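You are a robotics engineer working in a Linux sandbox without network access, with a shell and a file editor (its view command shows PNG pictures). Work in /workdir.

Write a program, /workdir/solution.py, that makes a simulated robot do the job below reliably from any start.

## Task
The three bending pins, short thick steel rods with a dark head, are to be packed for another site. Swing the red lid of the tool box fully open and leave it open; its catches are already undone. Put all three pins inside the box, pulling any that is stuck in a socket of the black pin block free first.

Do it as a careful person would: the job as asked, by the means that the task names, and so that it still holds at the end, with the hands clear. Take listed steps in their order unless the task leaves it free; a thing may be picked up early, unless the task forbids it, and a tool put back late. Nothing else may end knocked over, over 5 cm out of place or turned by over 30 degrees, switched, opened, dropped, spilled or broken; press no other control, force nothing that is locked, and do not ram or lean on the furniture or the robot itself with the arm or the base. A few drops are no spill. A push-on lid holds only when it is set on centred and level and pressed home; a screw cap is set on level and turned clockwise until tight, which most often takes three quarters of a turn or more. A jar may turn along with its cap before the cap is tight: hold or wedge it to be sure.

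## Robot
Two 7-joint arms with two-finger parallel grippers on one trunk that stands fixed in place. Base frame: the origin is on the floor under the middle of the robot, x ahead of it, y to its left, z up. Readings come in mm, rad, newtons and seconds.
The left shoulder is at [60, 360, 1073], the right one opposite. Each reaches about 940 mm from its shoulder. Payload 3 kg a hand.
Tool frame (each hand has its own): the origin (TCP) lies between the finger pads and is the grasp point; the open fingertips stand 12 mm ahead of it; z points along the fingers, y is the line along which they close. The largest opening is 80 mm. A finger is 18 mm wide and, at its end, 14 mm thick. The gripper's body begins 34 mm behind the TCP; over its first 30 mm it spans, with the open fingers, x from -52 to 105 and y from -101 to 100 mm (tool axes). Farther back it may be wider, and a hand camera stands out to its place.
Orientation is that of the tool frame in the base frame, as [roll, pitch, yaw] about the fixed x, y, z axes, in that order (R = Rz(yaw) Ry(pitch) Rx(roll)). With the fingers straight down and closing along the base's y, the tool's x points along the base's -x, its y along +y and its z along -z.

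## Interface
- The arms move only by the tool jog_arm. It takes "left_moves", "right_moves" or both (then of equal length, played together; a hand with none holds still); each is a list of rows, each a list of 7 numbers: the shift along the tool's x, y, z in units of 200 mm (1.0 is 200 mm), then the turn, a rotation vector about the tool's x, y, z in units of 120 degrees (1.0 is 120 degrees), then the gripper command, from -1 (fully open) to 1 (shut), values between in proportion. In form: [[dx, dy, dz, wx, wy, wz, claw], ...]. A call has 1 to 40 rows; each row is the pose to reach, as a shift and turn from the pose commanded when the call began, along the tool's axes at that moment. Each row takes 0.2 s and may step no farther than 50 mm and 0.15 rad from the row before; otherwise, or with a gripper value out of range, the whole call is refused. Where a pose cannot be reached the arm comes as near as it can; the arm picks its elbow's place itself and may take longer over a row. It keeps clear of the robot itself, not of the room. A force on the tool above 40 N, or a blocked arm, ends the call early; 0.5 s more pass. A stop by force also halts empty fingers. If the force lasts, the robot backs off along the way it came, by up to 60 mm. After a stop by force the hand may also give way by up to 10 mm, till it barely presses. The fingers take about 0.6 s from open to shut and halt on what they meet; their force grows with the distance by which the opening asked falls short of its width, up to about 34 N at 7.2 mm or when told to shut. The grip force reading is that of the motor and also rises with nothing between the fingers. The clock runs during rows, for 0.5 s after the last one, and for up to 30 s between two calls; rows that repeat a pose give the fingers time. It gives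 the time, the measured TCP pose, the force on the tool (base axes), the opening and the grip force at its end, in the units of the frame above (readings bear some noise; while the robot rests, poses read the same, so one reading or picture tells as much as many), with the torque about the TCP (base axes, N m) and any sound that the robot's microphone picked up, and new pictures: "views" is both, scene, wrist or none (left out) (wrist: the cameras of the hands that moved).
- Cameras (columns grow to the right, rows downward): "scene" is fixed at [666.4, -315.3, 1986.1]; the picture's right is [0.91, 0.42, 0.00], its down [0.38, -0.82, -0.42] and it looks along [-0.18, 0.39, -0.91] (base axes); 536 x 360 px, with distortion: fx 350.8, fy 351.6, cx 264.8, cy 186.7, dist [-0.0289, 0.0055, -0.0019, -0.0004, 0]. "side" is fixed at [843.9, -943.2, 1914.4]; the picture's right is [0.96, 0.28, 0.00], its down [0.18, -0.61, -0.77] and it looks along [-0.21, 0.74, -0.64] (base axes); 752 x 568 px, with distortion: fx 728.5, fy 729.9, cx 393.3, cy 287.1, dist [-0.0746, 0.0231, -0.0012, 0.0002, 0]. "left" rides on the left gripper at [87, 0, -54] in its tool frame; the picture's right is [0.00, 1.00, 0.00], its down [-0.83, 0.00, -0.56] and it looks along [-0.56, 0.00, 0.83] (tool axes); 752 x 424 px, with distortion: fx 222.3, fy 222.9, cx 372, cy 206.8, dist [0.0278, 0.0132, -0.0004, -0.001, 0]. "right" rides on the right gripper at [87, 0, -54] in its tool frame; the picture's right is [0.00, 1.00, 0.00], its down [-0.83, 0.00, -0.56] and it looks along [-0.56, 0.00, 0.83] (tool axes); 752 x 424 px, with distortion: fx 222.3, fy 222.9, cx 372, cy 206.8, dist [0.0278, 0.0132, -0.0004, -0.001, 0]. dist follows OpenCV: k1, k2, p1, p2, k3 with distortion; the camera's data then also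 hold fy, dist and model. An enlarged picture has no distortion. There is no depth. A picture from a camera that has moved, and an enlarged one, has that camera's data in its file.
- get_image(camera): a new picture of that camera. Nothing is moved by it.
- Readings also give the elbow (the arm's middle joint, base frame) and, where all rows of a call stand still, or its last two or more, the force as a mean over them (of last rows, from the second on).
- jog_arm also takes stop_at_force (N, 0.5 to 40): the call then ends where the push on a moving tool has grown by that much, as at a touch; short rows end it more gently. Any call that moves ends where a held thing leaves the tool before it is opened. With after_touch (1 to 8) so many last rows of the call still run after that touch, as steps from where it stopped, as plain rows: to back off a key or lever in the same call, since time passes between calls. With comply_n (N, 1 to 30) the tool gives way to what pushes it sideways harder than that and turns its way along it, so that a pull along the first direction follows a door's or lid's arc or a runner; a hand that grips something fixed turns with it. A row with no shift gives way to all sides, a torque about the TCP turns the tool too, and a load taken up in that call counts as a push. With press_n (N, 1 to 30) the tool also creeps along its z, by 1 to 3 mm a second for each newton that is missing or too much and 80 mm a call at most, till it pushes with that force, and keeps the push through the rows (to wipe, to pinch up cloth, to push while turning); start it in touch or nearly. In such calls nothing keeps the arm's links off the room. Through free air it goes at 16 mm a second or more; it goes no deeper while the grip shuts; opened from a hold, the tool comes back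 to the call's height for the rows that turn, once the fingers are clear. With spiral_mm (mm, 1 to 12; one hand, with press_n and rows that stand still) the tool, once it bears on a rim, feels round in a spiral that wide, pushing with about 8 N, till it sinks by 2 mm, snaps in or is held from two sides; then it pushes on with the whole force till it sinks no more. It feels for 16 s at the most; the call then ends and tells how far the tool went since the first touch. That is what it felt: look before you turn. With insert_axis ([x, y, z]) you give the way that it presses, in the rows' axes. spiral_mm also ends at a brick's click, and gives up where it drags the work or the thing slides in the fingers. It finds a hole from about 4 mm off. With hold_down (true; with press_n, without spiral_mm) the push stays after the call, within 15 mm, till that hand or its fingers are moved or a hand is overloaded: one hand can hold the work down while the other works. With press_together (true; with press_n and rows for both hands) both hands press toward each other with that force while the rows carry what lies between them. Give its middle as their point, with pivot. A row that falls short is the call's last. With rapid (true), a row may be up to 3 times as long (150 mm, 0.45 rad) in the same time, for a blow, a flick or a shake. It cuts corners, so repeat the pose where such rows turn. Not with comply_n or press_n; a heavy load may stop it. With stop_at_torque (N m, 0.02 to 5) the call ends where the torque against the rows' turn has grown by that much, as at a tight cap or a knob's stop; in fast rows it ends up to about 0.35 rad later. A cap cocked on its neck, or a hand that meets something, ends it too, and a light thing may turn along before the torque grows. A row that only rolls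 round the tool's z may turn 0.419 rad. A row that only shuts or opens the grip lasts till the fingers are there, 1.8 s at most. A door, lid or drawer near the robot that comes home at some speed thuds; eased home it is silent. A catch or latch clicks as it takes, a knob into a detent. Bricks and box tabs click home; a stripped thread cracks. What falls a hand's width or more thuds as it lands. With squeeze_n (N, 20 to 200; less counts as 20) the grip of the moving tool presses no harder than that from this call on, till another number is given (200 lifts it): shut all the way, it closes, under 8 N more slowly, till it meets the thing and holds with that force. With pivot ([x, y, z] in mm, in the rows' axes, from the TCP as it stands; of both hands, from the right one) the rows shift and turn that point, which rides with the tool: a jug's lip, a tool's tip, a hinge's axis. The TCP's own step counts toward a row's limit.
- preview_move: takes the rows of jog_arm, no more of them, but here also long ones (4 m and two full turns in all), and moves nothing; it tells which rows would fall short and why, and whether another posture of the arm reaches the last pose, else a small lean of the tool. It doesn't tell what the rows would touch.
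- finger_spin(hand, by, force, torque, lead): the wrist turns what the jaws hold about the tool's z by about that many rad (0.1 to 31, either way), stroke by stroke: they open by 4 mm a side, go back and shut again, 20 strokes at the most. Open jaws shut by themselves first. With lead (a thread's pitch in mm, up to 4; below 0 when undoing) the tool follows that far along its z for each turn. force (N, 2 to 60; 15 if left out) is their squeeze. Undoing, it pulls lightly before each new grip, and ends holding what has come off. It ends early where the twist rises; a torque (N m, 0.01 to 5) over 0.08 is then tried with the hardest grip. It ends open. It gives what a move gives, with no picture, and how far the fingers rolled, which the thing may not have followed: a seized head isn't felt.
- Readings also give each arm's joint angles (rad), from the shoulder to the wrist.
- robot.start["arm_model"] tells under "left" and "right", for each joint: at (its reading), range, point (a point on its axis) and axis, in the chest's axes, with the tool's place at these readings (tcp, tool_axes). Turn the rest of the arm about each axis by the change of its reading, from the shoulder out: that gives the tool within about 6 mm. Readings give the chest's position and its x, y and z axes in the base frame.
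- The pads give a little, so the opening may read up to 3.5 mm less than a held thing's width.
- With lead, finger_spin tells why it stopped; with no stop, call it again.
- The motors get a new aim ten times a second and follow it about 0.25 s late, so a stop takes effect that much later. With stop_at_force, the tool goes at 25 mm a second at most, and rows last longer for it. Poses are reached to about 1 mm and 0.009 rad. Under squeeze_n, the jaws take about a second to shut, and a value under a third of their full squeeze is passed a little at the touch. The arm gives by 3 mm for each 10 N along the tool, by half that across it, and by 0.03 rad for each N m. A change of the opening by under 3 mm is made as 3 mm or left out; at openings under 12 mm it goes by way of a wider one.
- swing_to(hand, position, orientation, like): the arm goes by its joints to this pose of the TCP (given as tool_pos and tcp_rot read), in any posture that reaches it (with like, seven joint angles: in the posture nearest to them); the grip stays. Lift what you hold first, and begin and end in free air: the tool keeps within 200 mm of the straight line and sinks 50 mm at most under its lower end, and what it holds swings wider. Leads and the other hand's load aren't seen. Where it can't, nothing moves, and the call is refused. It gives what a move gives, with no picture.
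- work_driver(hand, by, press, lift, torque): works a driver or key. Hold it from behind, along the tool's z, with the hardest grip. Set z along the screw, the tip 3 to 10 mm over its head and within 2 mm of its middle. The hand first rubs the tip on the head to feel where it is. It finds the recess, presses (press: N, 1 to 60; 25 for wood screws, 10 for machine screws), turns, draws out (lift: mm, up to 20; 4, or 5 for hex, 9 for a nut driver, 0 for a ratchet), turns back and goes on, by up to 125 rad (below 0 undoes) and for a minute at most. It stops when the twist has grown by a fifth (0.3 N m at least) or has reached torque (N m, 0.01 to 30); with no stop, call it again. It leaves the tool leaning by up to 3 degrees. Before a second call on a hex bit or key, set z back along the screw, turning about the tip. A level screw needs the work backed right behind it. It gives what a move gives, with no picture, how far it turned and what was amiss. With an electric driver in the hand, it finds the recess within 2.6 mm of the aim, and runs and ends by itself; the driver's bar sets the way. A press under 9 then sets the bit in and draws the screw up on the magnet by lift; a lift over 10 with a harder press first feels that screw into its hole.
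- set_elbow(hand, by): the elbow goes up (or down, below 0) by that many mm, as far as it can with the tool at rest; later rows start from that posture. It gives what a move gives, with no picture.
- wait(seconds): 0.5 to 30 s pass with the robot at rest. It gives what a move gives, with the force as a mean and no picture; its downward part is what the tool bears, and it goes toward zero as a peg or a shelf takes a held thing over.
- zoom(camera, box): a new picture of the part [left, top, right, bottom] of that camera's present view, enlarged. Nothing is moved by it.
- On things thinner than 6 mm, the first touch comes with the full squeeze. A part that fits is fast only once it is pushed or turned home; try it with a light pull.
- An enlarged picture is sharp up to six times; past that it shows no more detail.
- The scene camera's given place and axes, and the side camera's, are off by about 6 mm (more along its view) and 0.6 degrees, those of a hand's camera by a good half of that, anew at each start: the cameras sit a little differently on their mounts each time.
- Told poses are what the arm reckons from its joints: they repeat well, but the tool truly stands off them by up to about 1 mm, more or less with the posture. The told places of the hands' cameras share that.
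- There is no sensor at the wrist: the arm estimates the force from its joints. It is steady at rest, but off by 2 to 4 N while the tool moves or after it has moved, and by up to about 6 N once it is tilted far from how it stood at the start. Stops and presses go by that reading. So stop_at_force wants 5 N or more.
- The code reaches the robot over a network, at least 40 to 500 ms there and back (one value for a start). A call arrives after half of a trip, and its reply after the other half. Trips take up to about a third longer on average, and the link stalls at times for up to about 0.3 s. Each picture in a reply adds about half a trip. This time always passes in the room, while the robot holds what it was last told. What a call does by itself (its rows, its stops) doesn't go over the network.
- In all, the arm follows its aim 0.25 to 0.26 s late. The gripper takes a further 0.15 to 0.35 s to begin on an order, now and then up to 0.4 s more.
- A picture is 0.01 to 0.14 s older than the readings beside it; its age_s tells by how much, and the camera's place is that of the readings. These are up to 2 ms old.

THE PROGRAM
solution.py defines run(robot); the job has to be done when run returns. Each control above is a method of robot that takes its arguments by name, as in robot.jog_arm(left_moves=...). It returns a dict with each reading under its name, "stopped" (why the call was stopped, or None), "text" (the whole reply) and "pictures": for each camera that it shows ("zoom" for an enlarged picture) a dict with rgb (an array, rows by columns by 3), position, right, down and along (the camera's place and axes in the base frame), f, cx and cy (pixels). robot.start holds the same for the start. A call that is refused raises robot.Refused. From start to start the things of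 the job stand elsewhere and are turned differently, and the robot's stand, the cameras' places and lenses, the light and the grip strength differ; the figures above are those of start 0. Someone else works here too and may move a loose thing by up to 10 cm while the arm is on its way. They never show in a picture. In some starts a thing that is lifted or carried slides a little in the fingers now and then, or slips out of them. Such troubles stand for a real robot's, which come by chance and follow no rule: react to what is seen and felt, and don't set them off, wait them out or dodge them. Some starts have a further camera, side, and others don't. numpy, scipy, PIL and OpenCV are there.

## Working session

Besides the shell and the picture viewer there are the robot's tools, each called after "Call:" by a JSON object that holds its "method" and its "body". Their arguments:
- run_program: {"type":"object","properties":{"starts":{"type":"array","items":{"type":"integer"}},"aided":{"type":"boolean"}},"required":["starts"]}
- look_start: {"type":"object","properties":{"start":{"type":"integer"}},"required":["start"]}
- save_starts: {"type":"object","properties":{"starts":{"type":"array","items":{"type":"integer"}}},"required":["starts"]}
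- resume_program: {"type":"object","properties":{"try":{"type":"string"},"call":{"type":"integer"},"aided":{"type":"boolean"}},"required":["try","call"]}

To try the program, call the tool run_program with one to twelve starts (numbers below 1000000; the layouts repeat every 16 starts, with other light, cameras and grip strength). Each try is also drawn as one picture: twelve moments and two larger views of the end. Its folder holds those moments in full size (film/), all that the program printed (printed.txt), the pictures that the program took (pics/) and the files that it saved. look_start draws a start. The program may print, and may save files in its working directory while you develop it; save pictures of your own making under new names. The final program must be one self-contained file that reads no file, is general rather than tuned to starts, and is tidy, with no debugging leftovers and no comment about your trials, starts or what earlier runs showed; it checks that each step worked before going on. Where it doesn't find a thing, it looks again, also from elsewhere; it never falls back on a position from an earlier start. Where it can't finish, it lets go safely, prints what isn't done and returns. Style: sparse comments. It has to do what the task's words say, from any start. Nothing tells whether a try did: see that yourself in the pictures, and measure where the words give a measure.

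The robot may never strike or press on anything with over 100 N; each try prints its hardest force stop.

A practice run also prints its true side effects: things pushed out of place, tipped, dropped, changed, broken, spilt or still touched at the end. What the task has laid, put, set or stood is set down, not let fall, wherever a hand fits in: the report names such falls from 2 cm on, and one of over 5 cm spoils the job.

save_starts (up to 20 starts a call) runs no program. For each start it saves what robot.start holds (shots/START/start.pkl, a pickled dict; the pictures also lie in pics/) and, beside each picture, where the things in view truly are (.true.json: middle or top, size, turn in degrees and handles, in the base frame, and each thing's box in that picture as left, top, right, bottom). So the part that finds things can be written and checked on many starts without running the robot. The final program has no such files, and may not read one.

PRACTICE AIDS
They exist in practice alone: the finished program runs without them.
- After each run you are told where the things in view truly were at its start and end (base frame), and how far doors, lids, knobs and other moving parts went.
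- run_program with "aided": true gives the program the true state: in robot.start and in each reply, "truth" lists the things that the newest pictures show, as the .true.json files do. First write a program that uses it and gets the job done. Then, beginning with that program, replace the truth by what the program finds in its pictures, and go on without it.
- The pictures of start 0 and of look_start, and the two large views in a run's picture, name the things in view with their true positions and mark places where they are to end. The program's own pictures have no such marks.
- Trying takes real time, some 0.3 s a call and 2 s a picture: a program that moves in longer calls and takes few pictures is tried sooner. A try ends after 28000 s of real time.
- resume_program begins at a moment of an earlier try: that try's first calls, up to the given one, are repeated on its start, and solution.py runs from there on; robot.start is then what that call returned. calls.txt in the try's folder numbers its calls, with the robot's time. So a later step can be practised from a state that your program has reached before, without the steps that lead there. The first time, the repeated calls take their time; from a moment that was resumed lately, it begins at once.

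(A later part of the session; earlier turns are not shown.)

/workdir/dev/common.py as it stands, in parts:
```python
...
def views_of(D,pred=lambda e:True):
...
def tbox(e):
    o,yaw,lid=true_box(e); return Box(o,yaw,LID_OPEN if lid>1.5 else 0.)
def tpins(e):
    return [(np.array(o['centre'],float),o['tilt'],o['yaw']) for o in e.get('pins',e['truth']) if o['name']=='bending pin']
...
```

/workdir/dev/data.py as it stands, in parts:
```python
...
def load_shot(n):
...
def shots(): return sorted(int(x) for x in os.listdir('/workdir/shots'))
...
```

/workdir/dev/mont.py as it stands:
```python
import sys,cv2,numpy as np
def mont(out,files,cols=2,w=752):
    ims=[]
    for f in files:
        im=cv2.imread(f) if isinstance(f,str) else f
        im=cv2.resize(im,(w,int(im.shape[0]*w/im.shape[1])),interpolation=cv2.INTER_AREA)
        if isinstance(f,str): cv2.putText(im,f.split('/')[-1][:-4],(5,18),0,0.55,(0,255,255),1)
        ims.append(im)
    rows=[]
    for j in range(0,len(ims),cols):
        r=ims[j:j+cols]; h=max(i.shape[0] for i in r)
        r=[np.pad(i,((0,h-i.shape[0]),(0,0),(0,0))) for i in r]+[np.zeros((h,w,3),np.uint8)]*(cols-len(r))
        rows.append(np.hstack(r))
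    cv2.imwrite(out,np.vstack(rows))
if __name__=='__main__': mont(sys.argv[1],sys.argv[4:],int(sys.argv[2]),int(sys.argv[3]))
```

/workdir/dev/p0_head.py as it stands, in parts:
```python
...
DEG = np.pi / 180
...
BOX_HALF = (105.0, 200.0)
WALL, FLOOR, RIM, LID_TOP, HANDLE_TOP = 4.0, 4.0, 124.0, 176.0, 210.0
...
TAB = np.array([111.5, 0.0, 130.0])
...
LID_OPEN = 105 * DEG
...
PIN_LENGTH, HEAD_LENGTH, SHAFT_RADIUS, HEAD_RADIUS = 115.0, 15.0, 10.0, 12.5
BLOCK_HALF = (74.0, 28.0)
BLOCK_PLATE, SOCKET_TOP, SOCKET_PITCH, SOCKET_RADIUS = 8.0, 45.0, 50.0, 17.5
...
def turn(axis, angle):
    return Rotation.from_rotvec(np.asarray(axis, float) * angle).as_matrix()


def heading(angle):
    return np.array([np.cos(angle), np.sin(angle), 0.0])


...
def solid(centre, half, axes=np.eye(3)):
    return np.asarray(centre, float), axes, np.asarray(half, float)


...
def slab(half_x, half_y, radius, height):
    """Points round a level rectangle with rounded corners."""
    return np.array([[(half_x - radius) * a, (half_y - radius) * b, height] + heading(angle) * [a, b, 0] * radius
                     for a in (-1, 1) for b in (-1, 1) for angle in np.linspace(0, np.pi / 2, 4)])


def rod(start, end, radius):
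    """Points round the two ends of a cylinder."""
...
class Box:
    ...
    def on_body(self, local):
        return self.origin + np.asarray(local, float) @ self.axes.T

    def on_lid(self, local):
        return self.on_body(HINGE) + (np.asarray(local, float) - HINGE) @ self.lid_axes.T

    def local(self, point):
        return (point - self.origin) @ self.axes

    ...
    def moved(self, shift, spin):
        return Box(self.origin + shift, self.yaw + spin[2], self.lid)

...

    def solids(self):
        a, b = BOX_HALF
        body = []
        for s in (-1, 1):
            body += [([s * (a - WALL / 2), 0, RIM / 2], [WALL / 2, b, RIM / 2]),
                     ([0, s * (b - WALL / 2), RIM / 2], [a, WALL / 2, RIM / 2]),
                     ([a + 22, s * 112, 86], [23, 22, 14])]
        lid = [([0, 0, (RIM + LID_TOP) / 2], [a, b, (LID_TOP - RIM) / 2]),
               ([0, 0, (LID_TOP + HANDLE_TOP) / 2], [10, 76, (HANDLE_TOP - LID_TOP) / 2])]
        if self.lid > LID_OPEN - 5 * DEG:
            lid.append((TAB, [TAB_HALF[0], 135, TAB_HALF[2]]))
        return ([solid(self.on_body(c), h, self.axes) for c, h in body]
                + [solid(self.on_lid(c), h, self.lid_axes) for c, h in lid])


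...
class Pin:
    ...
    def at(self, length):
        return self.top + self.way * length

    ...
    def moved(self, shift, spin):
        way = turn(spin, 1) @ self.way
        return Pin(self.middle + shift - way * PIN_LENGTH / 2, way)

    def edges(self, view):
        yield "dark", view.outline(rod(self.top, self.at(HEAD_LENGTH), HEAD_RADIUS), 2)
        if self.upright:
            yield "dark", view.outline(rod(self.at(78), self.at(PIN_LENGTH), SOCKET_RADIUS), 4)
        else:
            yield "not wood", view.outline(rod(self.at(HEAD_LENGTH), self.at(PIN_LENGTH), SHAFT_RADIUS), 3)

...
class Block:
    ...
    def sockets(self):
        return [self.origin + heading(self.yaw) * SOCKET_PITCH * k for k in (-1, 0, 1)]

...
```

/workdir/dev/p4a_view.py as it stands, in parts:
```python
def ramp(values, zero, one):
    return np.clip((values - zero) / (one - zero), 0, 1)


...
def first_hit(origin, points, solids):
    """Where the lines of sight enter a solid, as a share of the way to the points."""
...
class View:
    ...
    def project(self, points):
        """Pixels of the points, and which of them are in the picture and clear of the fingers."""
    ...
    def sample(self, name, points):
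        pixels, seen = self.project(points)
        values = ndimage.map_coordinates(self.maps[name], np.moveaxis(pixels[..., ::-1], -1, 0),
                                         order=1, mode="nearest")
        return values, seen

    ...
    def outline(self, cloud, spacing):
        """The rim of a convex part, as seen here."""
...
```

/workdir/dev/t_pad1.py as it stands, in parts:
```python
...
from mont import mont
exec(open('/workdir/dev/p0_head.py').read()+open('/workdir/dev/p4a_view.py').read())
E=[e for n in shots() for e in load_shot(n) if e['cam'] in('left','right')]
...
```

View /workdir/view/a.png

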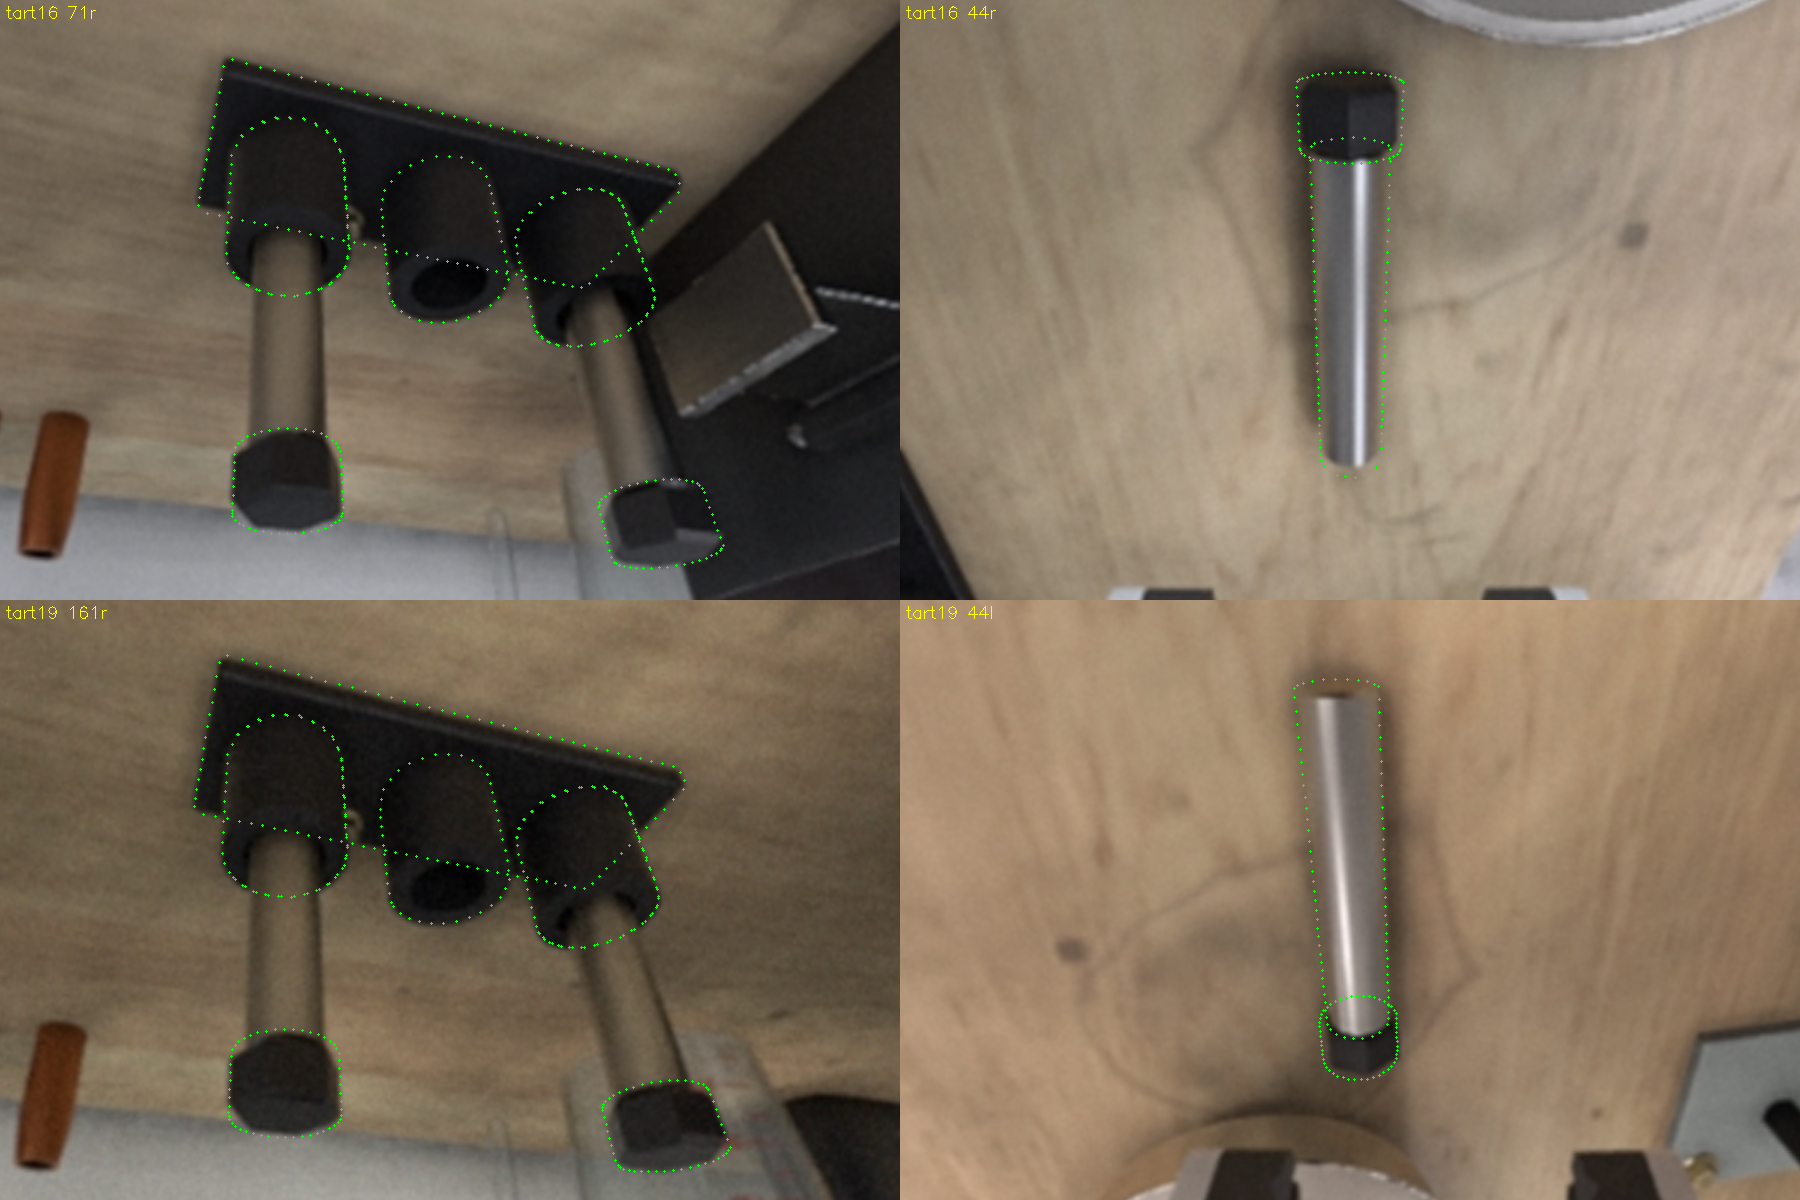

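```bash
cd /workdir; python3 - <<'EOF'
import re
s=open('dev/p0_head.py').read()
s=re.sub(r"LID_SHAPE = .*\n","LID_SHAPE = np.vstack([slab(105, 200, 15, RIM), slab(105, 200, 15, LID_TOP - 5), slab(101, 196, 11, LID_TOP + 1)])\n",s)
s=s.replace("BLOCK_HALF = (74.0, 28.0)","BLOCK_HALF = (74.0, 25.0)")
s=s.replace("rod(self.top, self.at(HEAD_LENGTH), HEAD_RADIUS), 2)","rod(self.top, self.at(HEAD_LENGTH), HEAD_RADIUS - 1), 2)")
s=s.replace('''            yield "not wood", view.outline(rod(self.at(HEAD_LENGTH), self.at(PIN_LENGTH), SHAFT_RADIUS), 3)''','''            # The shaft's flanks mirror the wood, so only a narrower band looks like steel.
            yield "not wood", view.outline(rod(self.at(HEAD_LENGTH), self.at(PIN_LENGTH - 1), 7), 3)''')
s=s.replace('''    def solids(self):
        a, b = BOX_HALF''','''    def body(self):
        return solid(self.on_body(Z * RIM / 2), [*BOX_HALF, RIM / 2], self.axes)

    def solids(self):
        a, b = BOX_HALF''')
open('dev/p0_head.py','w').write(s)
EOF
cat > dev/p4b_find.py <<'EOF'
class TopView:
    """What several pictures show of one level, on a grid. Patterns are rows of look, weight and area."""
    STEP = 3.0

    def __init__(self, views, centre, half, screens=(), yaw=0.0):
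        x, y = np.meshgrid(*[np.arange(-h, h + 1, self.STEP) for h in half], indexing="ij")
        self.points, self.yaw = centre + np.stack([x, y, 0 * x], -1) @ turn(Z, yaw).T, yaw
        self.views, self.weights, self.layers = views, [], {}
        for view in views:
            seen = view.project(self.points)[1] & (first_hit(view.place, self.points, screens) > 1)
            distance = np.linalg.norm(self.points - view.place, axis=-1)
            self.weights.append(seen * ((view.place[2] - centre[2]) / distance) ** 3 * 400 / distance)
        self.known = sum(self.weights) > 0

    def layer(self, name):
        """The mean look in each cell, and a half where no picture shows it."""
        if name not in self.layers:
            total = sum(view.sample(name, self.points)[0] * w for view, w in zip(self.views, self.weights))
            self.layers[name] = ((total + 5e-7) / (sum(self.weights) + 1e-6)).astype(np.float32)
        return self.layers[name]

    def search(self, pattern, angles, count, apart):
        """The best places for a pattern: score, point and heading."""
        x, y = np.mgrid[-36:37, -36:37] * self.STEP
        best, bearing = np.full(self.known.shape, -np.inf), np.zeros(self.known.shape)
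        for angle in angles:
            along, across = x * np.cos(angle) + y * np.sin(angle), np.abs(y * np.cos(angle) - x * np.sin(angle))
            kernels = {}
            for name, weight, start, end, inner, outer in pattern:
                area = ramp(np.minimum(along - start, end - along), -1.5, 1.5) * (across >= inner) \
                    * ramp(outer - across, -1.5, 1.5)
                kernels[name] = kernels.get(name, 0) + weight * area / area.sum()
            score = sum(cv2.filter2D(self.layer(name) - 0.5, -1, kernel, borderType=cv2.BORDER_CONSTANT)
                        for name, kernel in kernels.items())
            bearing[score > best] = angle
            best = np.maximum(best, score)
        found = []
        for _ in range(count):
            cell = np.unravel_index(best.argmax(), best.shape)
            found.append((best[cell], self.points[cell], self.yaw + bearing[cell]))
            offset = (self.points - self.points[cell]) @ turn(Z, found[-1][2])
            best[(np.abs(offset[..., :2]) < apart).all(-1)] = -np.inf
        return found


BLOCK_PATTERN = [("dark", 1, -68, 68, 0, 20), ("wood", 0.6, -75, 75, 45, 60),
                 ("wood", 0.2, 88, 104, 0, 25), ("wood", 0.2, -104, -88, 0, 25)]
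PIN_PATTERN = [("wood", -1, -40, 54, 0, 6), ("wood", 1, -55, 55, 14, 22), ("wood", 0.3, 64, 74, 0, 8),
               ("dark", 0.8, -55, -44, 0, 8), ("dark", -0.3, -35, 54, 0, 6)]
PACKED_PATTERN = [("light", 1, -46, 46, 0, 7), ("light", -1, -46, 46, 12, 19)]
BENCH_MIDDLE, BENCH_HALF = np.array([650.0, 0.0, 0.0]), (400, 750)


def mean_look(views, name, points, screens=()):
    """The mean look of the points in each picture that shows most of them."""
    looks = []
    for view in views:
        values, seen = view.sample(name, points)
        seen &= first_hit(view.place, points, screens) > 1
        if seen.mean() > 0.6:
            looks.append(values[seen].mean())
    return looks


def tab_evidence(views, box):
    """Above 0 where the pictures show a tab at this lid's front, below 0 where they show none."""
    x, y = np.meshgrid(np.arange(107, 122, 2.0), [-70, -60, -50, -24, -8, 8, 24, 50, 60, 70])
    points = box.on_lid(np.stack([x, y, 0 * x + TAB[2]], -1))
    total = 0.0
    for view in views:
        red, seen = view.sample("red", points)
        front, _, height = box.local(view.place) - TAB
        if seen.all() and -0.1 * height < front < 2 * height:
            total += (red[3:7].mean(0) - red[np.r_[:3, 7:10]].mean(0)).max() - 0.25
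    return total


def spot_box(views, bench):
    """The box, shut or open, from the largest red patch; None if no lid fits it."""
    found = []
    for lid in (0.0, LID_OPEN):
        middle = Box(np.zeros(3), 0.0, lid).on_lid(Z * (LID_TOP - 15))
        top = TopView(views, BENCH_MIDDLE + Z * (bench + middle[2]), BENCH_HALF)
        labels, count = ndimage.label(top.layer("red") > 0.6)
        if not count:
            continue
        patch = top.points[labels == 1 + np.bincount(labels.ravel())[1:].argmax()]
        centre, (length, width), angle = cv2.minAreaRect(patch[:, :2].astype(np.float32))
        for yaw in (angle + 90 * (length > width) + np.array([0, 180])) * DEG:
            origin = np.array([*centre, bench]) - heading(yaw) * middle[0]
            box, share = fit(views, Box(origin, yaw, lid), 60)
            found.append((share, box))
    share, box = max(found, key=lambda item: item[0], default=(0, None))
    if share < 0.45:
        return None
    if box.lid:
        return box
    return max(box, box.moved(np.zeros(3), Z * np.pi), key=lambda way: tab_evidence(views, way))


def spot_block(views, box):
    screens = box.solids() + [box.body()]
    top = TopView(views, BENCH_MIDDLE + Z * (box.origin[2] + 12), BENCH_HALF, screens)
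    found = []
    for score, place, yaw in top.search(BLOCK_PATTERN, np.arange(0, 180, 10) * DEG, 4, 60):
        block, share = fit(views, Block(place - Z * 12, yaw), 20, screens=screens)
        found.append((score + 2 * share, block))
    score, block = max(found, key=lambda item: item[0])
    return block if score > 1.3 else None


def head_look(views, pin, screens):
    return mean_look(views, "dark", rod(pin.at(3), pin.at(HEAD_LENGTH - 3), 5), screens)


def standing_pins(views, box, block):
    """A socket holds a pin if every picture is dark where its head would be."""
    pins = [Pin(socket + Z * (BLOCK_PLATE + PIN_LENGTH), -Z) for socket in block.sockets()]
    return [pin for pin in pins if min(head_look(views, pin, box.solids()), default=0) > 0.4]


def lying_pins(views, screens, centre, half):
    found = []
    for score, place, yaw in TopView(views, centre, half, screens).search(
            PIN_PATTERN, np.arange(0, 360, 7.5) * DEG, 5, (70, 16)):
        if score > 0.55:
            guess = Pin(place - heading(yaw) * PIN_LENGTH / 2, heading(yaw))
            pin, share = fit(views, guess, 8, screens=screens)
            found.append((score, share, np.mean(head_look(views, pin, screens) or 0), pin))
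    return found


def packed_pins(views, box):
    top = TopView(views, box.on_body(Z * (FLOOR + 14)), np.array(BOX_HALF) - WALL - 3, box.solids(), box.yaw)
    top.layers["light"] = np.where(top.known, top.layer("light") - np.median(top.layer("light")) + 0.5, 0.5)
    return [(score, Pin(place - heading(yaw) * PIN_LENGTH / 2 - Z * 3, heading(yaw)))
            for score, place, yaw in top.search(PACKED_PATTERN, np.arange(0, 180, 5) * DEG, 5, (85, 15))]


EOF
cat > dev/t_find1.py <<'EOF'
exec(open('/workdir/dev/common.py').read())
def wrap(a): return (a/DEG+180)%360-180
for n in (list(map(int,sys.argv[1:])) or shots()[:32]):
    D=views_of(load_shot(n)); V=[e['view'] for e in D]; b=tbox(D[0]); t0=time.time()
    f=spot_box(V,900.)
    if f is None: print(n,'NO BOX'); continue
    g,s=fit(V,f,10,(X,Y,Z))
    out=f"{n} box {b.local(f.origin)[:2].round(1)} {wrap(f.yaw-b.yaw):.1f} lid{f.lid:.0f} z{g.origin[2]-900:.1f} s{s:.2f} ev {tab_evidence(V,b):.2f} {tab_evidence(V,b.moved(0*Z,Z*np.pi)):.2f} t{time.time()-t0:.1f}"
    P=tpins(D[0]); up=[c for c,t,y in P if t<10]; ly=[c for c,t,y in P if t>45][0]
    k=spot_block(V,f)
    if k is None: print(out,'NO BLOCK'); continue
    k2,s=fit(V,k,6,(X,Y,Z),screens=f.solids()); st=standing_pins(V,f,k)
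    out+=f" | blk {(k.origin-np.mean(up,0))[:2].round(1)} z{k2.origin[2]-900:.1f} s{s:.2f} up{len(st)}"
    L=lying_pins(V,f.solids()+[f.body()]+k.solids()+sum([p.solids() for p in st],[]),BENCH_MIDDLE+Z*911,BENCH_HALF)
    out+=' | '+' '.join(f"({a:.2f} {s:.2f} {h:.2f} d{np.linalg.norm(p.middle-ly):.0f})" for a,s,h,p in L)
    print(out,f't{time.time()-t0:.1f}',flush=True)
EOF
export OMP_NUM_THREADS=1; python3 dev/t_find1.py $(seq 0 15) > /tmp/a.txt & python3 dev/t_find1.py $(seq 100 115); wait; cat /tmp/a.txt
```

```text
100 box [-5.1 -2.5] -0.0 lid0 z-1.3 s0.72 ev 0.00 -0.21 t0.7 | blk [-5.2 -1. ] z3.6 s0.48 up2 | (1.41 0.79 0.56 d7) (1.08 0.51 0.56 d407) (0.99 0.38 0.54 d395) (0.95 0.34 0.65 d309) (0.95 0.48 0.35 d416) t3.0
101 box [-2.4 -3.3] -0.3 lid0 z0.4 s0.75 ev 0.75 0.00 t0.6 | blk [-1.1 -1.1] z0.0 s0.49 up2 | (1.48 0.89 0.63 d3) (1.28 0.55 0.63 d400) (1.24 0.44 0.63 d401) (1.04 0.38 0.44 d409) (0.94 0.30 0.59 d802) t2.7
102 box [-2.6  2.3] 0.6 lid0 z-3.0 s0.56 ev 0.00 -0.49 t0.7 | blk [-2.1 -1.4] z-4.8 s0.48 up2 | (1.41 0.86 0.72 d5) (1.27 0.56 0.48 d392) (1.23 0.53 0.41 d394) (1.21 0.68 0.38 d422) (0.89 0.24 0.42 d810) t2.8
103 box [-3.9 -0.1] 0.2 lid0 z-4.9 s0.76 ev 1.50 0.00 t0.7 | blk [0.4 2.3] z-7.9 s0.50 up2 | (1.50 0.80 0.83 d5) (1.12 0.53 0.95 d1017) (1.01 0.29 0.70 d798) (0.94 0.41 0.88 d796) (0.94 0.36 0.67 d396) t2.8
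104 box [-2.5  1.1] 0.0 lid0 z-2.9 s0.68 ev 0.00 -0.19 t0.7 | blk [-1.7 -1.6] z-5.5 s0.52 up2 | (1.50 0.85 0.77 d7) (1.02 0.47 1.00 d312) (0.99 0.38 0.21 d415) (0.98 0.43 0.85 d790) (0.97 0.34 0.41 d399) t2.9
105 box [-2.   2.5] 0.0 lid0 z0.4 s0.59 ev 1.50 0.00 t0.7 | blk [-2.4 -2.4] z4.1 s0.38 up2 | (1.44 0.76 0.62 d3) (1.01 0.52 0.97 d1014) (0.89 0.36 0.59 d389) (0.89 0.39 0.76 d314) (0.88 0.35 0.64 d388) t2.8
106 box [-0.6  1.4] 0.9 lid0 z2.5 s0.71 ev 0.75 -0.25 t0.7 | blk [-1.4  1.4] z1.9 s0.50 up2 | (1.41 0.83 0.62 d2) (1.05 0.44 0.57 d411) (1.04 0.44 0.56 d405) (1.01 0.56 0.98 d949) (1.00 0.43 0.25 d411) t2.9
107 box [4.1 2. ] 0.0 lid0 z-0.9 s0.75 ev 1.50 0.00 t0.7 | blk [-7.9 -1.2] z0.0 s0.44 up2 | (1.35 0.45 0.19 d414) (1.35 0.36 0.46 d382) (1.34 0.39 0.54 d379) (1.33 0.74 0.79 d6) (0.95 0.45 0.99 d783) t3.0
108 box [4.7 0.1] 0.7 lid0 z-1.5 s0.69 ev 1.50 0.00 t0.7 | blk [-3.3  1.4] z-4.4 s0.50 up2 | (1.47 0.73 0.43 d5) (1.03 0.47 0.50 d394) (0.96 0.42 0.95 d776) (0.94 0.43 0.73 d310) (0.90 0.48 0.96 d962) t3.0
109 box [-2.7 -5.1] -0.2 lid0 z-2.5 s0.66 ev 0.00 -0.17 t0.7 | blk [ 2.6 -0.6] z-0.4 s0.54 up2 | (1.33 0.67 0.80 d5) (1.03 0.57 0.37 d402) (1.02 0.58 0.34 d395) (0.99 0.55 0.32 d393) (0.93 0.77 0.00 d807) t2.9
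110 box [-2.   0.3] -0.0 lid0 z-0.4 s0.70 ev 0.00 -0.46 t0.7 | blk [ 0.5 -0.9] z1.1 s0.50 up2 | (1.45 0.86 0.74 d6) (1.06 0.68 0.56 d418) (0.91 0.35 0.83 d808) (0.89 0.47 0.60 d426) (0.89 0.46 0.44 d420) t3.0
111 box [-2.4  3.5] 0.3 lid0 z0.0 s0.81 ev 1.50 0.00 t0.7 | blk [ 2.8 -3.9] z0.0 s0.53 up2 | (1.43 0.83 0.58 d4) (0.97 0.47 0.58 d409) (0.93 0.43 0.61 d411) (0.91 0.41 0.66 d795) (0.86 0.45 0.76 d909) t2.9
112 box [ 0.2 -1.8] -0.6 lid0 z1.3 s0.66 ev 0.75 -0.24 t0.7 | blk [-0.4 -2.2] z7.5 s0.43 up2 | (1.25 0.52 0.56 d9) (0.93 0.53 0.44 d403) (0.93 0.43 0.90 d315) (0.93 0.51 0.46 d397) (0.91 0.56 0.46 d395) t2.8
113 box [-1.1 -0.4] -0.1 lid0 z-1.6 s0.80 ev 1.50 0.00 t0.7 | blk [-0.5  0.5] z-9.3 s0.50 up2 | (1.38 0.83 0.74 d7) (1.27 0.44 0.44 d389) (1.26 0.57 0.58 d405) (1.22 0.48 0.63 d412) (0.89 0.30 0.72 d814) t2.9
114 box [-1.1 -0.3] -0.4 lid0 z2.0 s0.80 ev 1.50 0.00 t0.7 | blk [-2.7  3.5] z0.4 s0.50 up2 | (1.40 0.83 0.60 d3) (1.04 0.51 0.50 d412) (0.98 0.34 1.00 d214) (0.97 0.50 0.99 d302) (0.96 0.45 0.46 d403) t2.9
115 box [-1.   1.9] 0.0 lid0 z-0.4 s0.81 ev 0.00 -0.25 t0.7 | blk [-1.7  2.1] z3.1 s0.51 up2 | (1.47 0.84 0.59 d4) (1.20 0.49 0.46 d392) (1.14 0.62 0.27 d418) (0.98 0.49 0.48 d405) (0.97 0.38 0.25 d399) t2.8
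0 box [ 0.1 -1.7] -0.4 lid0 z-2.0 s0.69 ev 0.75 0.00 t0.7 | blk [-2.2 -0.8] z-4.0 s0.46 up2 | (1.47 0.87 0.66 d3) (0.97 0.24 0.87 d849) (0.97 0.53 0.35 d399) (0.95 0.52 0.99 d312) (0.93 0.50 0.39 d391) t2.8
1 box [0.5 0.1] -0.7 lid0 z-3.8 s0.75 ev 1.50 0.00 t0.7 | blk [-3.6 -2.5] z-2.9 s0.48 up2 | (1.46 0.84 0.73 d7) (1.11 0.47 0.63 d392) (1.11 0.49 0.65 d400) (1.09 0.48 0.64 d391) (0.95 0.36 0.46 d322) t2.8
2 box [-1.8 -0.3] -0.2 lid0 z-1.6 s0.88 ev 0.75 -0.20 t0.6 | blk [-0.2 -3.6] z-3.9 s0.47 up2 | (1.56 0.91 0.83 d4) (1.07 0.37 0.55 d407) (1.05 0.31 0.37 d408) (1.02 0.33 0.49 d400) (1.00 0.55 0.23 d988) t2.8
3 box [-4.9  1.9] -0.5 lid0 z0.0 s0.68 ev 0.00 -0.49 t0.7 | blk [-3.  -4.1] z6.9 s0.51 up2 | (1.39 0.61 0.64 d416) (1.31 0.71 0.62 d415) (1.30 0.69 0.60 d9) (1.29 0.62 0.61 d423) (0.98 0.42 0.92 d774) t2.9
4 box [-3.  -0.1] -0.3 lid0 z0.4 s0.70 ev 0.00 -0.40 t0.7 | blk [-0.6  0.6] z0.0 s0.46 up2 | (1.34 0.86 0.63 d2) (1.05 0.55 0.24 d416) (1.00 0.54 0.23 d426) (0.95 0.51 0.30 d417) (0.93 0.41 0.88 d311) t2.9
5 box [ 0.6 -0.5] -0.3 lid0 z-2.0 s0.77 ev 0.75 0.00 t0.7 | blk [-0.5 -3.5] z0.0 s0.51 up2 | (1.44 0.85 0.59 d3) (1.20 0.53 0.32 d415) (1.07 0.47 0.39 d417) (1.02 0.39 0.47 d420) (0.94 0.24 0.70 d791) t2.9
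6 box [-4.  -0.2] -0.2 lid0 z-3.6 s0.74 ev 0.00 -0.40 t0.7 | blk [-0.2 -5.1] z-4.7 s0.51 up2 | (1.49 0.91 0.63 d5) (1.25 0.49 0.66 d408) (1.04 0.33 0.23 d420) (1.02 0.37 0.38 d405) (0.95 0.47 1.00 d784) t3.0
7 box [-1.7  4. ] -0.1 lid0 z-2.0 s0.74 ev 1.50 0.00 t0.7 | blk [ 5.9 -3.7] z-5.7 s0.47 up2 | (1.48 0.82 0.70 d4) (1.33 0.55 0.26 d425) (1.33 0.55 0.54 d429) (1.30 0.42 0.36 d405) (0.89 0.27 0.42 d805) t2.9
8 box [-2.7  2.8] -0.3 lid0 z0.4 s0.66 ev 0.75 -0.21 t0.7 | blk [-5.8  0.6] z2.8 s0.53 up2 | (1.39 0.84 0.51 d5) (1.30 0.51 0.31 d385) (1.04 0.56 0.17 d413) (0.99 0.45 1.00 d768) (0.98 0.45 0.34 d399) t3.0
9 box [0.6 5.2] -0.0 lid0 z5.6 s0.70 ev 1.50 0.00 t0.7 | blk [-2.2  3.8] z0.0 s0.39 up2 | (1.34 0.73 0.48 d3) (1.14 0.33 0.19 d963) (0.97 0.41 0.56 d405) (0.93 0.24 0.57 d793) (0.93 0.40 0.50 d399) t2.9
10 box [-4.3  5.2] -0.3 lid0 z-1.3 s0.68 ev 0.75 -0.25 t0.7 | blk [-2.1 -5.7] z4.5 s0.53 up2 | (1.37 0.80 0.54 d8) (0.98 0.43 0.84 d775) (0.95 0.46 0.46 d411) (0.93 0.44 0.49 d400) (0.90 0.37 0.61 d403) t3.1
11 box [-1.4 -0.1] 0.1 lid0 z0.9 s0.79 ev 1.50 0.00 t0.7 | blk [-2.6  0.9] z0.0 s0.52 up2 | (1.42 0.84 0.60 d1) (1.37 0.56 0.27 d415) (1.13 0.46 0.28 d416) (1.02 0.45 0.99 d787) (1.01 0.38 0.35 d402) t3.0
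12 box [ 1.2 -0.5] 0.3 lid0 z-0.4 s0.67 ev 1.50 0.00 t0.7 | blk [-1.2 -0.1] z-1.3 s0.52 up2 | (1.54 0.85 0.76 d5) (1.00 0.40 0.99 d223) (0.99 0.39 0.99 d777) (0.98 0.34 0.65 d309) (0.94 0.45 1.00 d313) t2.9
13 box [-3.5  5.5] -0.0 lid0 z-3.1 s0.63 ev 0.75 -0.22 t0.7 | blk [-4.6 -1.1] z-3.1 s0.49 up2 | (1.47 0.84 0.51 d4) (0.97 0.38 0.39 d404) (0.96 0.49 0.38 d393) (0.96 0.49 0.45 d391) (0.92 0.40 0.00 d535) t2.8
14 box [-1.5  4.8] -0.3 lid0 z-3.1 s0.68 ev 0.00 -0.49 t0.7 | blk [ 3.2 -2.9] z0.0 s0.49 up2 | (1.45 0.89 0.74 d5) (1.24 0.64 0.59 d421) (1.06 0.52 0.57 d427) (0.95 0.45 0.97 d783) (0.90 0.40 0.22 d407) t2.8
15 box [0.5 0.3] 0.4 lid0 z0.9 s0.80 ev 1.50 0.00 t0.7 | blk [-1.9  1.2] z1.1 s0.51 up2 | (1.47 0.85 0.63 d2) (1.37 0.43 0.46 d393) (1.36 0.61 0.63 d402) (1.35 0.42 0.50 d387) (0.92 0.22 0.97 d632) t2.8
```

```bash
cd /workdir; ls; ls dev runs; wc -l dev/*.py; cat dev/build.sh; cat dev/p0_head.py
```

```text
dev
pics
runs
shots
solution.py
start0
view
dev:
base.py
build.sh
common.py
data.py
dbg.py
geo.py
kin0.py
logproxy.py
mock.py
mockrun.py
mont.py
p0_head.py
p1_kin.py
p2_opts.py
p3_arm.py
p4a_view.py
p4b_find.py
p5_job.py
probe1.py
probe2.py
probe3.py
probe4.py
reach.py
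showlog.py
t_col.py
t_find1.py
t_fit1.py
t_fit2.py
t_off.py
t_off2.py
t_pad0.py
t_pad1.py
t_shape.py
t_shape2.py
t_shape3.py
truth_eyes.py
util.py

runs:
002_start0
003_start5
004_start5
005_start5
006_start16
006_start19
006_start22
006_start28
   45 dev/base.py
   29 dev/common.py
   40 dev/data.py
   11 dev/dbg.py
   16 dev/geo.py
   26 dev/kin0.py
   29 dev/logproxy.py
   39 dev/mock.py
   20 dev/mockrun.py
   15 dev/mont.py
  211 dev/p0_head.py
  154 dev/p1_kin.py
  132 dev/p2_opts.py
   95 dev/p3_arm.py
  168 dev/p4a_view.py
  139 dev/p4b_find.py
  276 dev/p5_job.py
   23 dev/probe1.py
   34 dev/probe2.py
   20 dev/probe3.py
   52 dev/probe4.py
   39 dev/reach.py
   19 dev/showlog.py
   25 dev/t_col.py
   16 dev/t_find1.py
   11 dev/t_fit1.py
    7 dev/t_fit2.py
    8 dev/t_off.py
   12 dev/t_off2.py
   20 dev/t_pad0.py
   33 dev/t_pad1.py
   35 dev/t_shape.py
   46 dev/t_shape2.py
   20 dev/t_shape3.py
   41 dev/truth_eyes.py
   13 dev/util.py
 1919 total
#!/bin/bash
cd /workdir/dev
case $1 in
aided) cat p0_head.py p1_kin.py p2_opts.py p3_arm.py truth_eyes.py <(echo; echo) p5_job.py logproxy.py > ../solution.py;;
log) cat p0_head.py p1_kin.py p2_opts.py p3_arm.py p4_eyes.py p5_job.py logproxy.py > ../solution.py;;
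final) cat p0_head.py p1_kin.py p2_opts.py p3_arm.py p4_eyes.py p5_job.py > ../solution.py;;
esac
python3 -c "import ast;ast.parse(open('/workdir/solution.py').read())" && wc -l ../solution.py
"""Opens the tool box by the tab of its lid and lays the three bending pins inside.

Lengths are in mm and angles in rad, in the robot's base frame unless said otherwise.
"""
from dataclasses import dataclass, replace

import cv2
import numpy as np
from scipy import ndimage, optimize
from scipy.spatial.transform import Rotation

X, Y, Z = np.eye(3)
DEG = np.pi / 180

# Tool box, in its own frame: x to the front, y along the hinge, z up from the bench.
BOX_HALF = (105.0, 200.0)
WALL, FLOOR, RIM, LID_TOP, HANDLE_TOP = 4.0, 4.0, 124.0, 176.0, 210.0
HINGE = np.array([-108.5, 0.0, RIM])
TAB = np.array([111.5, 0.0, 130.0])
TAB_HALF = np.array([6.0, 35.0, 5.0])
LID_OPEN = 105 * DEG

# Pins and pin block.
PIN_LENGTH, HEAD_LENGTH, SHAFT_RADIUS, HEAD_RADIUS = 115.0, 15.0, 10.0, 12.5
BLOCK_HALF = (74.0, 25.0)
BLOCK_PLATE, SOCKET_TOP, SOCKET_PITCH, SOCKET_RADIUS = 8.0, 45.0, 50.0, 17.5

FINGERTIP = 12.0
CAMERA = np.array([87.0, 0.0, -54.0])
PAD_EDGE = np.array([(9.5, 4, 9.4), (9.5, 9, 9.4), (9.5, 9, -4.6), (-9.5, 9, -4.6), (-9.5, 4, -4.6)])
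BENCH = 900.0
WANTED_GAP = 14.0


class Trouble(Exception):
    """A step did not work; the caller may look again and retry."""


def unit(v):
    v = np.asarray(v, float)
    return v / np.linalg.norm(v, axis=-1, keepdims=True)


def turn(axis, angle):
    return Rotation.from_rotvec(np.asarray(axis, float) * angle).as_matrix()


def heading(angle):
    return np.array([np.cos(angle), np.sin(angle), 0.0])


def hand_frame(yaw, pitch=0.0, roll=0.0):
    """Fingers down, camera side toward yaw; pitch raises the camera side."""
    x = heading(yaw)
    return np.column_stack([x, np.cross(-Z, x), -Z]) @ turn(X, roll) @ turn(Y, pitch)


def blend(a, b, t):
    spin = Rotation.from_matrix(a[1].T @ b[1]).as_rotvec()
    return a[0] + (b[0] - a[0]) * t, a[1] @ turn(spin, t)


def solid(centre, half, axes=np.eye(3)):
    return np.asarray(centre, float), axes, np.asarray(half, float)


def distance_to(points, solids):
    nearest = np.full(points.shape[:-1], np.inf)
    for centre, axes, half in solids:
        q = np.abs((points - centre) @ axes) - half
        outside = np.sqrt((np.maximum(q, 0) ** 2).sum(-1))
        nearest = np.minimum(nearest, outside + np.minimum(q.max(-1), 0))
    return nearest


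def slab(half_x, half_y, radius, height):
    """Points round a level rectangle with rounded corners."""
    return np.array([[(half_x - radius) * a, (half_y - radius) * b, height] + heading(angle) * [a, b, 0] * radius
                     for a in (-1, 1) for b in (-1, 1) for angle in np.linspace(0, np.pi / 2, 4)])


def rod(start, end, radius):
    """Points round the two ends of a cylinder."""
    way = unit(end - start)
    side = unit(np.cross(way, X if abs(way[2]) > 0.8 else Z))
    angles = np.linspace(0, 2 * np.pi, 16, endpoint=False)[:, None]
    ring = radius * (side * np.cos(angles) + np.cross(way, side) * np.sin(angles))
    return np.vstack([start + ring, end + ring])


LID_SHAPE = np.vstack([slab(105, 200, 15, RIM), slab(105, 200, 15, LID_TOP - 5), slab(101, 196, 11, LID_TOP + 1)])
TAB_SHAPE = TAB + np.vstack([slab(*TAB_HALF[:2], 2, z * TAB_HALF[2]) for z in (-1, 1)])


@dataclass
class Box:
    origin: np.ndarray
    yaw: float
    lid: float = 0.0

    @property
    def axes(self):
        return turn(Z, self.yaw)

    @property
    def lid_axes(self):
        return self.axes @ turn(Y, -self.lid)

    def on_body(self, local):
        return self.origin + np.asarray(local, float) @ self.axes.T

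    def on_lid(self, local):
        return self.on_body(HINGE) + (np.asarray(local, float) - HINGE) @ self.lid_axes.T

    def local(self, point):
        return (point - self.origin) @ self.axes

    @property
    def middle(self):
        return self.origin

    def moved(self, shift, spin):
        return Box(self.origin + shift, self.yaw + spin[2], self.lid)

    def edges(self, view):
        yield "red", view.outline(self.on_lid(LID_SHAPE), 10)
        if not self.lid:  # seen at a low angle, the lid's sides mirror the bench and don't look red
            yield "red", view.outline(self.on_lid(LID_SHAPE[LID_SHAPE[:, 2] > RIM + 10]), 10)
        yield "red", view.outline(self.on_lid(TAB_SHAPE), 2.5)

    def holds(self, point):
        x, y, z = self.local(point)
        return abs(x) < BOX_HALF[0] and abs(y) < BOX_HALF[1] and z < RIM

    def body(self):
        return solid(self.on_body(Z * RIM / 2), [*BOX_HALF, RIM / 2], self.axes)

    def solids(self):
        a, b = BOX_HALF
        body = []
        for s in (-1, 1):
            body += [([s * (a - WALL / 2), 0, RIM / 2], [WALL / 2, b, RIM / 2]),
                     ([0, s * (b - WALL / 2), RIM / 2], [a, WALL / 2, RIM / 2]),
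                     ([a + 22, s * 112, 86], [23, 22, 14])]
        lid = [([0, 0, (RIM + LID_TOP) / 2], [a, b, (LID_TOP - RIM) / 2]),
               ([0, 0, (LID_TOP + HANDLE_TOP) / 2], [10, 76, (HANDLE_TOP - LID_TOP) / 2])]
        if self.lid > LID_OPEN - 5 * DEG:
            lid.append((TAB, [TAB_HALF[0], 135, TAB_HALF[2]]))
        return ([solid(self.on_body(c), h, self.axes) for c, h in body]
                + [solid(self.on_lid(c), h, self.lid_axes) for c, h in lid])


@dataclass
class Pin:
    top: np.ndarray
    way: np.ndarray

    def at(self, length):
        return self.top + self.way * length

    @property
    def middle(self):
        return self.at(PIN_LENGTH / 2)

    @property
    def upright(self):
        return self.way[2] < -0.8

    def moved(self, shift, spin):
        way = turn(spin, 1) @ self.way
        return Pin(self.middle + shift - way * PIN_LENGTH / 2, way)

    def edges(self, view):
        yield "dark", view.outline(rod(self.top, self.at(HEAD_LENGTH), HEAD_RADIUS - 1), 2)
        if self.upright:
            yield "dark", view.outline(rod(self.at(78), self.at(PIN_LENGTH), SOCKET_RADIUS), 4)
        else:
            # The shaft's flanks mirror the wood, so only a narrower band looks like steel.
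            yield "not wood", view.outline(rod(self.at(HEAD_LENGTH), self.at(PIN_LENGTH - 1), 7), 3)

    def solids(self):
        side = unit(np.cross(self.way, X if self.upright else Z))
        axes = np.column_stack([self.way, side, np.cross(self.way, side)])
        return [solid(self.middle, [PIN_LENGTH / 2, HEAD_RADIUS, HEAD_RADIUS], axes)]


@dataclass
class Block:
    origin: np.ndarray
    yaw: float

    @property
    def middle(self):
        return self.origin

    def moved(self, shift, spin):
        return Block(self.origin + shift, self.yaw + spin[2])

    def edges(self, view):
        plate = np.vstack([slab(*BLOCK_HALF, 1, z) for z in (0, BLOCK_PLATE)])
        yield "dark", view.outline(self.origin + plate @ turn(Z, self.yaw).T, 4)
        for socket in self.sockets():
            yield "dark", view.outline(rod(socket + Z * BLOCK_PLATE, socket + Z * SOCKET_TOP, SOCKET_RADIUS), 4)

    def sockets(self):
        return [self.origin + heading(self.yaw) * SOCKET_PITCH * k for k in (-1, 0, 1)]

    def solids(self):
        return [solid(self.origin, [*BLOCK_HALF, SOCKET_TOP], turn(Z, self.yaw))]
```

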